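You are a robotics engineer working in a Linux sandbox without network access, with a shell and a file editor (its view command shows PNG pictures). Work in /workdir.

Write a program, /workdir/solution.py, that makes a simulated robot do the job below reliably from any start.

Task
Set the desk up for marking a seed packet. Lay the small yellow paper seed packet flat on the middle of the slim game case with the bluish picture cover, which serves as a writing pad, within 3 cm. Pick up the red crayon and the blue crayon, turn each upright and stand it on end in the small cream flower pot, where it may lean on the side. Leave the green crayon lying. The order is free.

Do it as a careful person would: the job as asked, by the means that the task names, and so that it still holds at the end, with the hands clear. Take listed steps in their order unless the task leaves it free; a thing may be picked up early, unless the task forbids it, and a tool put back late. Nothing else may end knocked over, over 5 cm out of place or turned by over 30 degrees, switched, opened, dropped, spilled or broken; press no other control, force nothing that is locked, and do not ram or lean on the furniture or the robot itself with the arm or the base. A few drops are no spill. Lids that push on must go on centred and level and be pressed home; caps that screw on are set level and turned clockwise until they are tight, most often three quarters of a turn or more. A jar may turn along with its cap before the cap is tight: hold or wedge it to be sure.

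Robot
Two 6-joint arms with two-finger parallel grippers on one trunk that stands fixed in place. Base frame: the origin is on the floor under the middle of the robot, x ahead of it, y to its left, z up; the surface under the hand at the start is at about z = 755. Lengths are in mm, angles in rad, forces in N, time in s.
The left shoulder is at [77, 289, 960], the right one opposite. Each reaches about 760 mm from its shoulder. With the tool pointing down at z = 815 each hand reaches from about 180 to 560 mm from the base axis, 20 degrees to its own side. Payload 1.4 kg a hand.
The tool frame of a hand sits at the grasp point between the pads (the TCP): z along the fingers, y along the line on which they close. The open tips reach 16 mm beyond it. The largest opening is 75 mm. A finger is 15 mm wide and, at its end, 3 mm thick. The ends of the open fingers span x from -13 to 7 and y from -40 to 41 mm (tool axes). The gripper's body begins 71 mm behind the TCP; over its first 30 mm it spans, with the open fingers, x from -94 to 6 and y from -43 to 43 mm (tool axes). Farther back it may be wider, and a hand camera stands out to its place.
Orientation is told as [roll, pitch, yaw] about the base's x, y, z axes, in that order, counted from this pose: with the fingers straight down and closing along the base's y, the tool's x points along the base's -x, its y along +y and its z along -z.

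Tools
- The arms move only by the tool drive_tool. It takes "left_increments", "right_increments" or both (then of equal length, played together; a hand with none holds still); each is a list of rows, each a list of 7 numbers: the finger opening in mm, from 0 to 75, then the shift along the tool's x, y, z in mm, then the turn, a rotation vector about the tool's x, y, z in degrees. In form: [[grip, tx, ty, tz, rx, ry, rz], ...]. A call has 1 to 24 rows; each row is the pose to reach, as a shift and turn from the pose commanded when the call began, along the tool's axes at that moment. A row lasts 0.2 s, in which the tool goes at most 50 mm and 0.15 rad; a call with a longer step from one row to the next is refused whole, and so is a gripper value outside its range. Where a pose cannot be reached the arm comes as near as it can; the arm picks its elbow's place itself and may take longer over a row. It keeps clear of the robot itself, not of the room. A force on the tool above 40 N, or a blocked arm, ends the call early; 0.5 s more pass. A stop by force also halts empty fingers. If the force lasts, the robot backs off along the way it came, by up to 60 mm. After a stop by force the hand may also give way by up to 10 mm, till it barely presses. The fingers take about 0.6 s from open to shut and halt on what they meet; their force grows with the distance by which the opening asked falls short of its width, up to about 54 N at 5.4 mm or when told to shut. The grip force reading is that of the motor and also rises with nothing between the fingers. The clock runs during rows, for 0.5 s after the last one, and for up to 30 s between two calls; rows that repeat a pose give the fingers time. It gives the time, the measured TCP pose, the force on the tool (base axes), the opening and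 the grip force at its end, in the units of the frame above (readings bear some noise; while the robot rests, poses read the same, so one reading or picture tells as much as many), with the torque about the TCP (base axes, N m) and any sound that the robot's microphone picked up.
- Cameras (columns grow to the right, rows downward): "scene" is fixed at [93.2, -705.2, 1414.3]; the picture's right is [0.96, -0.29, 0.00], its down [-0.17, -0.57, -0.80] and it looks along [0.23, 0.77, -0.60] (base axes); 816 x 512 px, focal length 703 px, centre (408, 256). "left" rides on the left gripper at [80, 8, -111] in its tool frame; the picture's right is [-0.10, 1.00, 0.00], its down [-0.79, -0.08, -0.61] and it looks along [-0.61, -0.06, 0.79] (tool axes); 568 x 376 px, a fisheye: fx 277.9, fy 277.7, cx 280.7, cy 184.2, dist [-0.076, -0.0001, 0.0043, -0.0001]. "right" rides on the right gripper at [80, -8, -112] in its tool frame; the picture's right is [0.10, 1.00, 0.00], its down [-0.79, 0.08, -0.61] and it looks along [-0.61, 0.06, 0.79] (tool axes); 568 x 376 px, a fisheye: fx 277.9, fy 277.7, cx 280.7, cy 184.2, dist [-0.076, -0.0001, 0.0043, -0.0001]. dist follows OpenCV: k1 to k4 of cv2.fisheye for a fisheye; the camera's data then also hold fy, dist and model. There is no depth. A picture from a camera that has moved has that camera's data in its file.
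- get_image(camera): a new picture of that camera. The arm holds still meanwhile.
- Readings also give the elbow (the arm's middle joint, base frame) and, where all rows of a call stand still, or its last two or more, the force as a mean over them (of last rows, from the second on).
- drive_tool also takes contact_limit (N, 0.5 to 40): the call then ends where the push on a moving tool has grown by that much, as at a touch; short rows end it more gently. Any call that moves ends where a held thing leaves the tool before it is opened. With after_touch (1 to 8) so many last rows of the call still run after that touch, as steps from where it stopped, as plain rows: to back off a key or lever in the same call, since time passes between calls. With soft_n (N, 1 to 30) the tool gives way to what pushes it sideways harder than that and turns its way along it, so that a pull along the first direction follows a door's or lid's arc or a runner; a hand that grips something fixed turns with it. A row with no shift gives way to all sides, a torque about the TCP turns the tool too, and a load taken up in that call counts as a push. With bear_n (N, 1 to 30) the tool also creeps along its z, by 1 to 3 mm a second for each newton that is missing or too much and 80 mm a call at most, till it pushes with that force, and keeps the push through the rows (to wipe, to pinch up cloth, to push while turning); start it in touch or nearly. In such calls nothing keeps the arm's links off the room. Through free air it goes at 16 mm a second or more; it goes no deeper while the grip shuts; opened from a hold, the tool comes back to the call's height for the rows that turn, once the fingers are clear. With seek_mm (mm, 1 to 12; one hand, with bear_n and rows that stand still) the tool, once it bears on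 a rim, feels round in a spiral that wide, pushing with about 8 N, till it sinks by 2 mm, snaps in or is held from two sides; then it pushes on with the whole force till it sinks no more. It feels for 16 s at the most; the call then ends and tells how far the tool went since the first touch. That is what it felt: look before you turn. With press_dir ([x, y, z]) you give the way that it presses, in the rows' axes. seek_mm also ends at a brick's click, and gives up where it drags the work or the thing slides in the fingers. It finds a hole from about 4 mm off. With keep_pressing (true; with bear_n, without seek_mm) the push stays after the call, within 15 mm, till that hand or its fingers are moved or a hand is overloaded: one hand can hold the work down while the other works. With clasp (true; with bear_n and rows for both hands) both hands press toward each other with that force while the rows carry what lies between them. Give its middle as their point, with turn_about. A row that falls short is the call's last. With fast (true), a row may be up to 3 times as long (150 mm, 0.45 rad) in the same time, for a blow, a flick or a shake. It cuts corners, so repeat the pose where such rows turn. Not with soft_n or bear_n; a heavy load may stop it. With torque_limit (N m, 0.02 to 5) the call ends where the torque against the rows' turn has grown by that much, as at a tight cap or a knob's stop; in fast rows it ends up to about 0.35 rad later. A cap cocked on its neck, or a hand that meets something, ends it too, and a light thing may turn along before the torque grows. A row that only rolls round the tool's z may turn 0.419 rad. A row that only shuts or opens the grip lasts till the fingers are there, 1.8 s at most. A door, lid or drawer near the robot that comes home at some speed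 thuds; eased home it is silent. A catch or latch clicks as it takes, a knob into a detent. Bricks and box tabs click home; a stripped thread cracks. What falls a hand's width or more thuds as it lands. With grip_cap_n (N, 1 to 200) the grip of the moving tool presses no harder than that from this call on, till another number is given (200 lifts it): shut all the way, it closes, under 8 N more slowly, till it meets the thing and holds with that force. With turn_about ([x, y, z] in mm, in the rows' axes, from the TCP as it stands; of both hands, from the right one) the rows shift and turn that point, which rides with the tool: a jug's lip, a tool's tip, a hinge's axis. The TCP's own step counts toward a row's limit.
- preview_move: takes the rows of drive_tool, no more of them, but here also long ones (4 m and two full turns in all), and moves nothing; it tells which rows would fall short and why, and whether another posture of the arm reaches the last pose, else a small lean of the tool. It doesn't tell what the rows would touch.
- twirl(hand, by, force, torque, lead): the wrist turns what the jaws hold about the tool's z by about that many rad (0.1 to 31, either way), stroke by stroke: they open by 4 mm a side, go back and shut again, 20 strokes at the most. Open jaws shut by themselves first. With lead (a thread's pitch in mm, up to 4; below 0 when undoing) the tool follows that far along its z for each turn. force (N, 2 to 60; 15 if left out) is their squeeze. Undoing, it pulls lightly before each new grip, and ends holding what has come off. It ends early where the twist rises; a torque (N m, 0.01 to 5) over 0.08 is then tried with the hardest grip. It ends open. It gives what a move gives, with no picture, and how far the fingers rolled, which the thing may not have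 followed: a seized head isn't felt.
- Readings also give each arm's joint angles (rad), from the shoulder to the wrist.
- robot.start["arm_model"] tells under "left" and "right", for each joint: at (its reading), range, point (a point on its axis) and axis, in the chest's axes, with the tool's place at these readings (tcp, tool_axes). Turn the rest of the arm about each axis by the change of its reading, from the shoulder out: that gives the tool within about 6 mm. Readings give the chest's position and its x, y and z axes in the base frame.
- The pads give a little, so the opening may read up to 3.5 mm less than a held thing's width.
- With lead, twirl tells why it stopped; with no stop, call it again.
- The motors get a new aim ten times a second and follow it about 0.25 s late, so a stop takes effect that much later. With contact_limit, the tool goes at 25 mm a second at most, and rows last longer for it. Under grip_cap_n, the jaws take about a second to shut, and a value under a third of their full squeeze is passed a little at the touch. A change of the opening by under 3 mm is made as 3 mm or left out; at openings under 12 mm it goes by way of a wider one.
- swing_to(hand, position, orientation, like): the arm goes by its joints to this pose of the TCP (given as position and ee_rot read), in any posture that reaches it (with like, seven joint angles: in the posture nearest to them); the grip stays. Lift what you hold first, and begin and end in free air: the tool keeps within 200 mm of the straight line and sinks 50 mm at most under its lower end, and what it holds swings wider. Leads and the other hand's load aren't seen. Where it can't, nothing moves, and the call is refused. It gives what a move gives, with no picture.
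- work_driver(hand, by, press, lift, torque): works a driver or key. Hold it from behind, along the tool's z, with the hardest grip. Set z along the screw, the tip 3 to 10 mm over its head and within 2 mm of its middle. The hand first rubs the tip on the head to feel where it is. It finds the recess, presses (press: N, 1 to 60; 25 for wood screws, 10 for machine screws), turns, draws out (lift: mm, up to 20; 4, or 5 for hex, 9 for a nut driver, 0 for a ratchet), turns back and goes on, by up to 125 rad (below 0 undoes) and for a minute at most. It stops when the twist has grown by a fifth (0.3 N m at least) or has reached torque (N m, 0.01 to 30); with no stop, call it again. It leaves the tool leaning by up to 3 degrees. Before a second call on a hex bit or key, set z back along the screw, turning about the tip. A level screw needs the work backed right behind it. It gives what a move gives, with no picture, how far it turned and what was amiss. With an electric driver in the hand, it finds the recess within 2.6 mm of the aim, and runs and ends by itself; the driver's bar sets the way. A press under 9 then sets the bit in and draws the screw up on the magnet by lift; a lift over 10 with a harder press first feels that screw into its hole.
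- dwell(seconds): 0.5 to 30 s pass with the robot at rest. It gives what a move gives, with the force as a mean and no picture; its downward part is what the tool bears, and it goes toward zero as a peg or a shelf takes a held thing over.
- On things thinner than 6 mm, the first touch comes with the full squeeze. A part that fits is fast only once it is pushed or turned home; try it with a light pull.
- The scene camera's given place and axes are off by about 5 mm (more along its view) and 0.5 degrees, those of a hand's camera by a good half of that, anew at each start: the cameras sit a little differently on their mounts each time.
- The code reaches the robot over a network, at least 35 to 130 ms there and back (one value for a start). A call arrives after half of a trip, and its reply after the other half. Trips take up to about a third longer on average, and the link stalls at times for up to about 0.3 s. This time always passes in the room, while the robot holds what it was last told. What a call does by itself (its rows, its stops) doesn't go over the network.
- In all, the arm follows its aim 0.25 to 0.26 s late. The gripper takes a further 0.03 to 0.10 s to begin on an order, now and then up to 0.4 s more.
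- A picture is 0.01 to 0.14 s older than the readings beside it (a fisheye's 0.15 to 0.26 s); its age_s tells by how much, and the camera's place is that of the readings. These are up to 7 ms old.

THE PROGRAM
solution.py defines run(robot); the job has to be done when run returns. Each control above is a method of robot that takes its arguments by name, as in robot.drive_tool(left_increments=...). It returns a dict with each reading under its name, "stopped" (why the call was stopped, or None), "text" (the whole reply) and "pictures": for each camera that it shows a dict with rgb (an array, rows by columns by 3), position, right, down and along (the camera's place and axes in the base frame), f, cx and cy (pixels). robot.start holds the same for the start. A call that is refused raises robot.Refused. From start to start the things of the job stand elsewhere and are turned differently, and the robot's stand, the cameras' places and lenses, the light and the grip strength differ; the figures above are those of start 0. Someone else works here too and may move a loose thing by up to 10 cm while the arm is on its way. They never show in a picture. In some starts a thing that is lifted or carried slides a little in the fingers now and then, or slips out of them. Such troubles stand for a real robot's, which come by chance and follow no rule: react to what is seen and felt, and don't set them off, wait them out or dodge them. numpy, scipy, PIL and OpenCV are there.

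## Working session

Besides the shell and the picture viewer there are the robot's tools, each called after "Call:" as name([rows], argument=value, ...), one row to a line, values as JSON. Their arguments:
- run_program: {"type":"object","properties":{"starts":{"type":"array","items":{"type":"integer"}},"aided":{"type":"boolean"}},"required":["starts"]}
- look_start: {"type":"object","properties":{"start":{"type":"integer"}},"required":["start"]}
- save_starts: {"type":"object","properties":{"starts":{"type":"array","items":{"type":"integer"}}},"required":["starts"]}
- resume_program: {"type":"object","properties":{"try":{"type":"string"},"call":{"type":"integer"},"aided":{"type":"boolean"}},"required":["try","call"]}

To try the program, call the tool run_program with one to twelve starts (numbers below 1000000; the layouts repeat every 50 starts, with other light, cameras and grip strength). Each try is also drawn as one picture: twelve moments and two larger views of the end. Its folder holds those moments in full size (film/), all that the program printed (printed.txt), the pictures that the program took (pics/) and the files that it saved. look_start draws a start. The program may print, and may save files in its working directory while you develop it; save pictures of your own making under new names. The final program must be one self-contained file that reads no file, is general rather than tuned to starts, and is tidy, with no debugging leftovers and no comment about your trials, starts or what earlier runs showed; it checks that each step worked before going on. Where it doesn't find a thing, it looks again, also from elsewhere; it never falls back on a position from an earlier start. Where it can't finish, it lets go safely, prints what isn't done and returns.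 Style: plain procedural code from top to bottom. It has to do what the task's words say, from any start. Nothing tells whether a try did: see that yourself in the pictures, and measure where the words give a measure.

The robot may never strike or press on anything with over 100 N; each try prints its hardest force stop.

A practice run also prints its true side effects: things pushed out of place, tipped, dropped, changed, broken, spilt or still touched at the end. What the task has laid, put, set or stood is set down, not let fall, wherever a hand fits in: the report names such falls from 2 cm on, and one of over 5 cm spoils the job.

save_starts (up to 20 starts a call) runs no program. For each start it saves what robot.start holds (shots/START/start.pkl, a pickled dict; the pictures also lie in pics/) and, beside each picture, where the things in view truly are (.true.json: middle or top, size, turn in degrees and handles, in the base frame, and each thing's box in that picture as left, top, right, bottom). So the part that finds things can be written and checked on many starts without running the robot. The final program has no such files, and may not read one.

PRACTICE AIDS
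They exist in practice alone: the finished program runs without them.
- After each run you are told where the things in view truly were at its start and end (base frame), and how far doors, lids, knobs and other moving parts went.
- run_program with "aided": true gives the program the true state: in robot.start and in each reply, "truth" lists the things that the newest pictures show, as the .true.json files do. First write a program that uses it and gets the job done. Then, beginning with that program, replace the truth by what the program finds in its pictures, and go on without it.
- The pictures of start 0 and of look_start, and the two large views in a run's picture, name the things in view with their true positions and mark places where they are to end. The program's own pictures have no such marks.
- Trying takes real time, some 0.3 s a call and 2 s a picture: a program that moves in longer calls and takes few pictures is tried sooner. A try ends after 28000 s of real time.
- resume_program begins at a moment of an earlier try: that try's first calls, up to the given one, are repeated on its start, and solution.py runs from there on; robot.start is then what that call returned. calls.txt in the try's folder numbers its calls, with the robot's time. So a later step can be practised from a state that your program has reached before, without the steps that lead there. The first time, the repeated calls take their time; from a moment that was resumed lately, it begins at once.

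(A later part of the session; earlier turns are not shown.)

View /tmp/a.png

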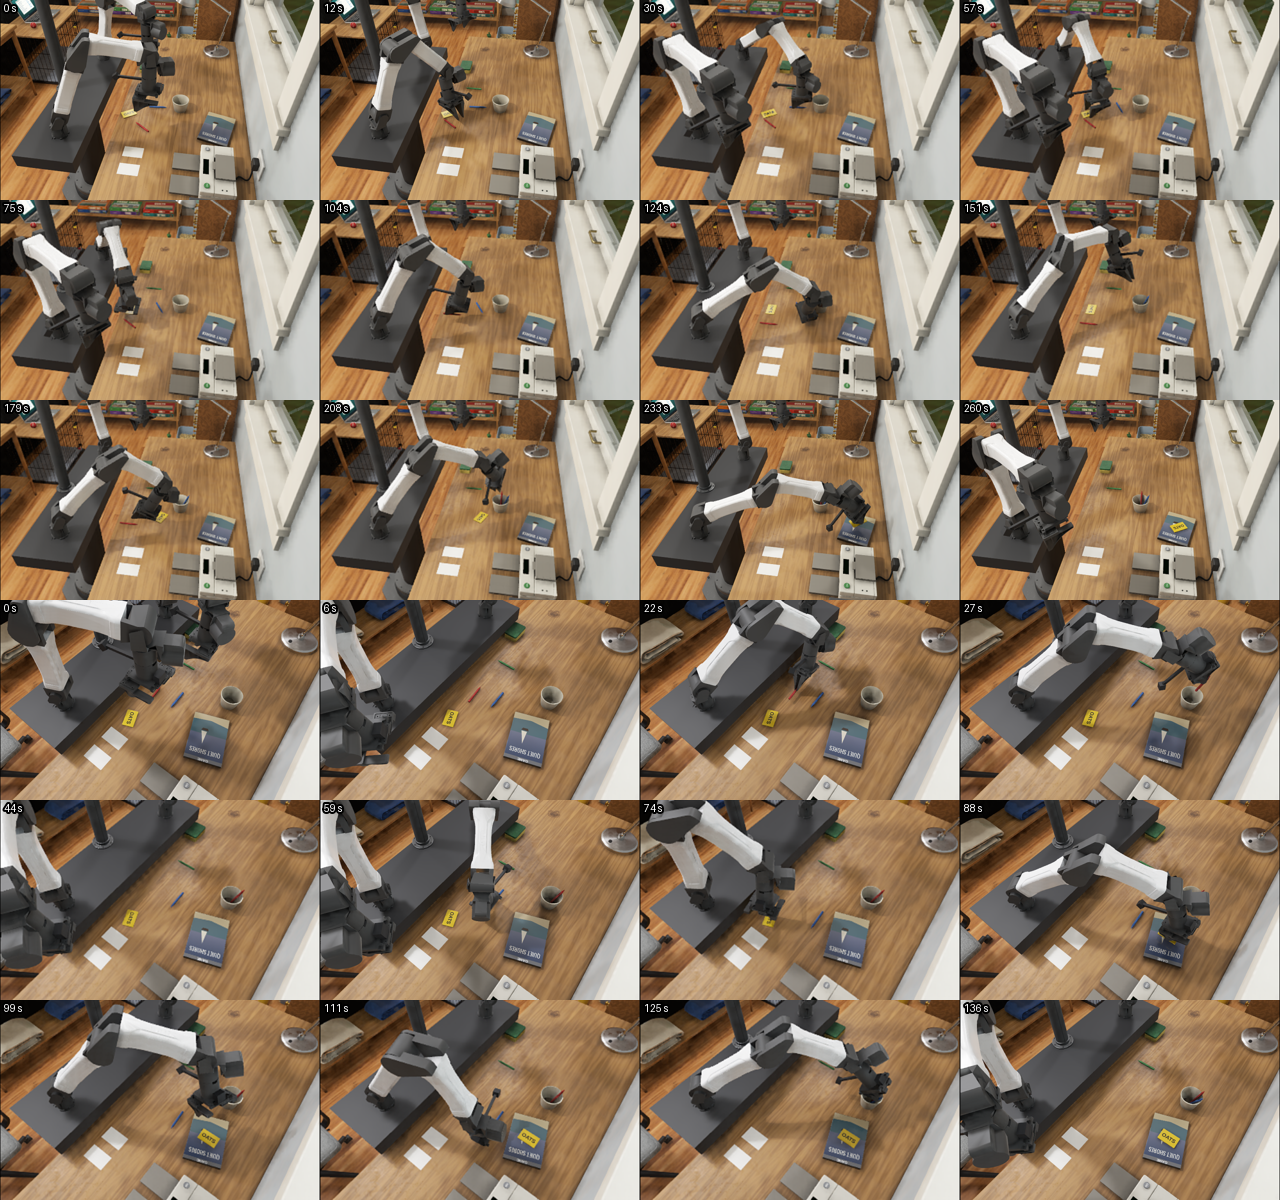

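View /tmp/b.png

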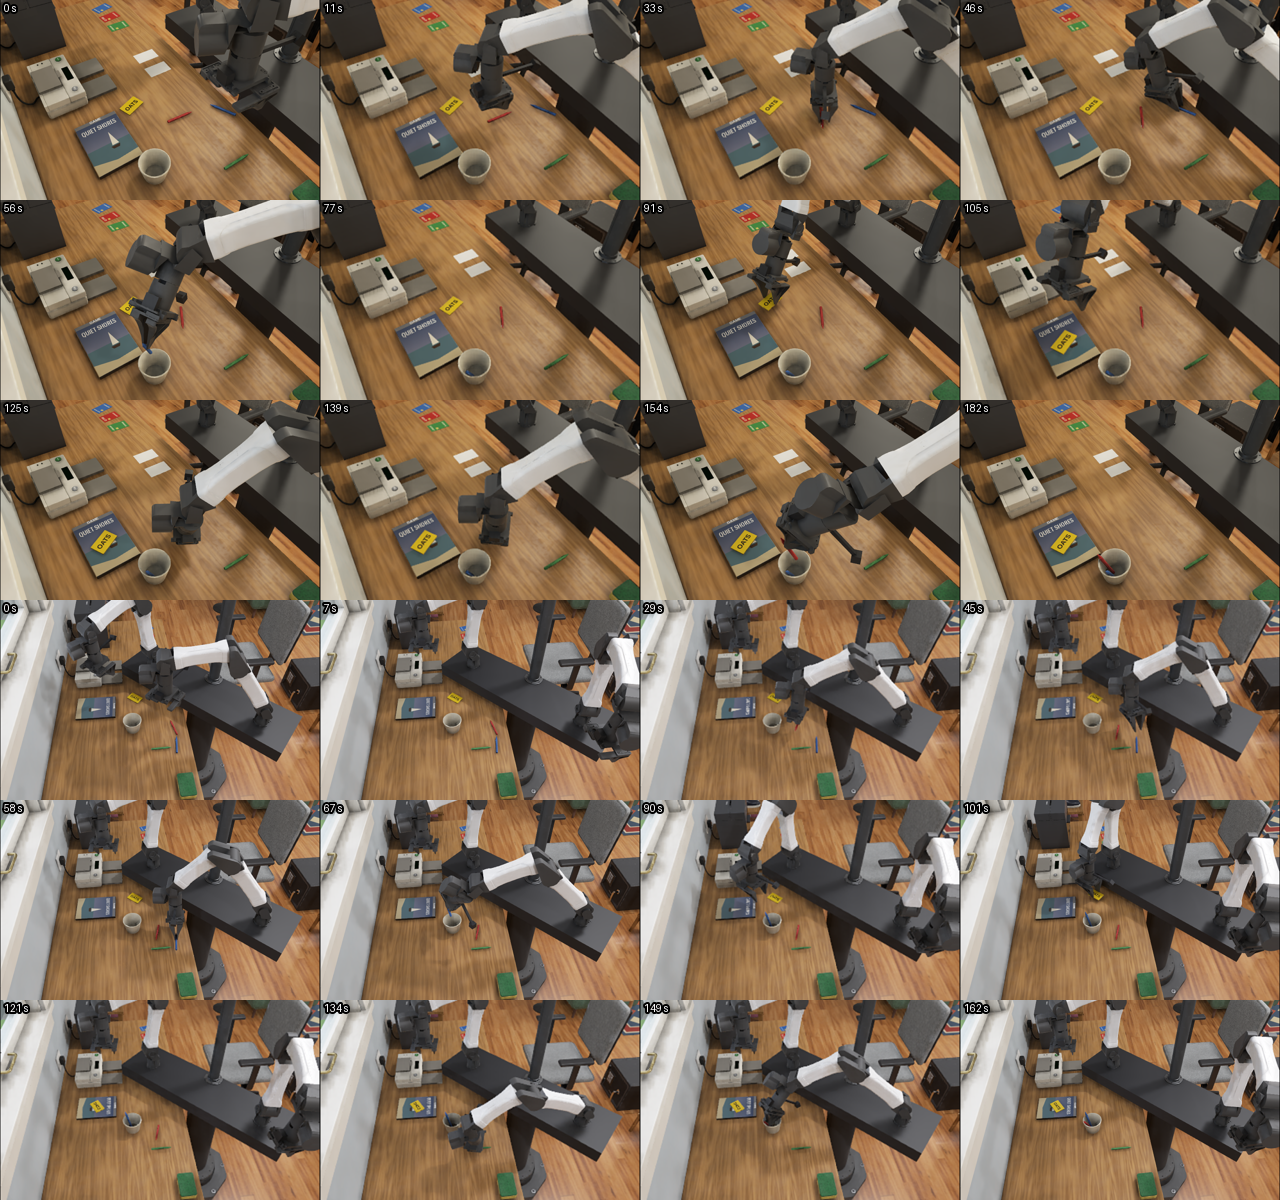

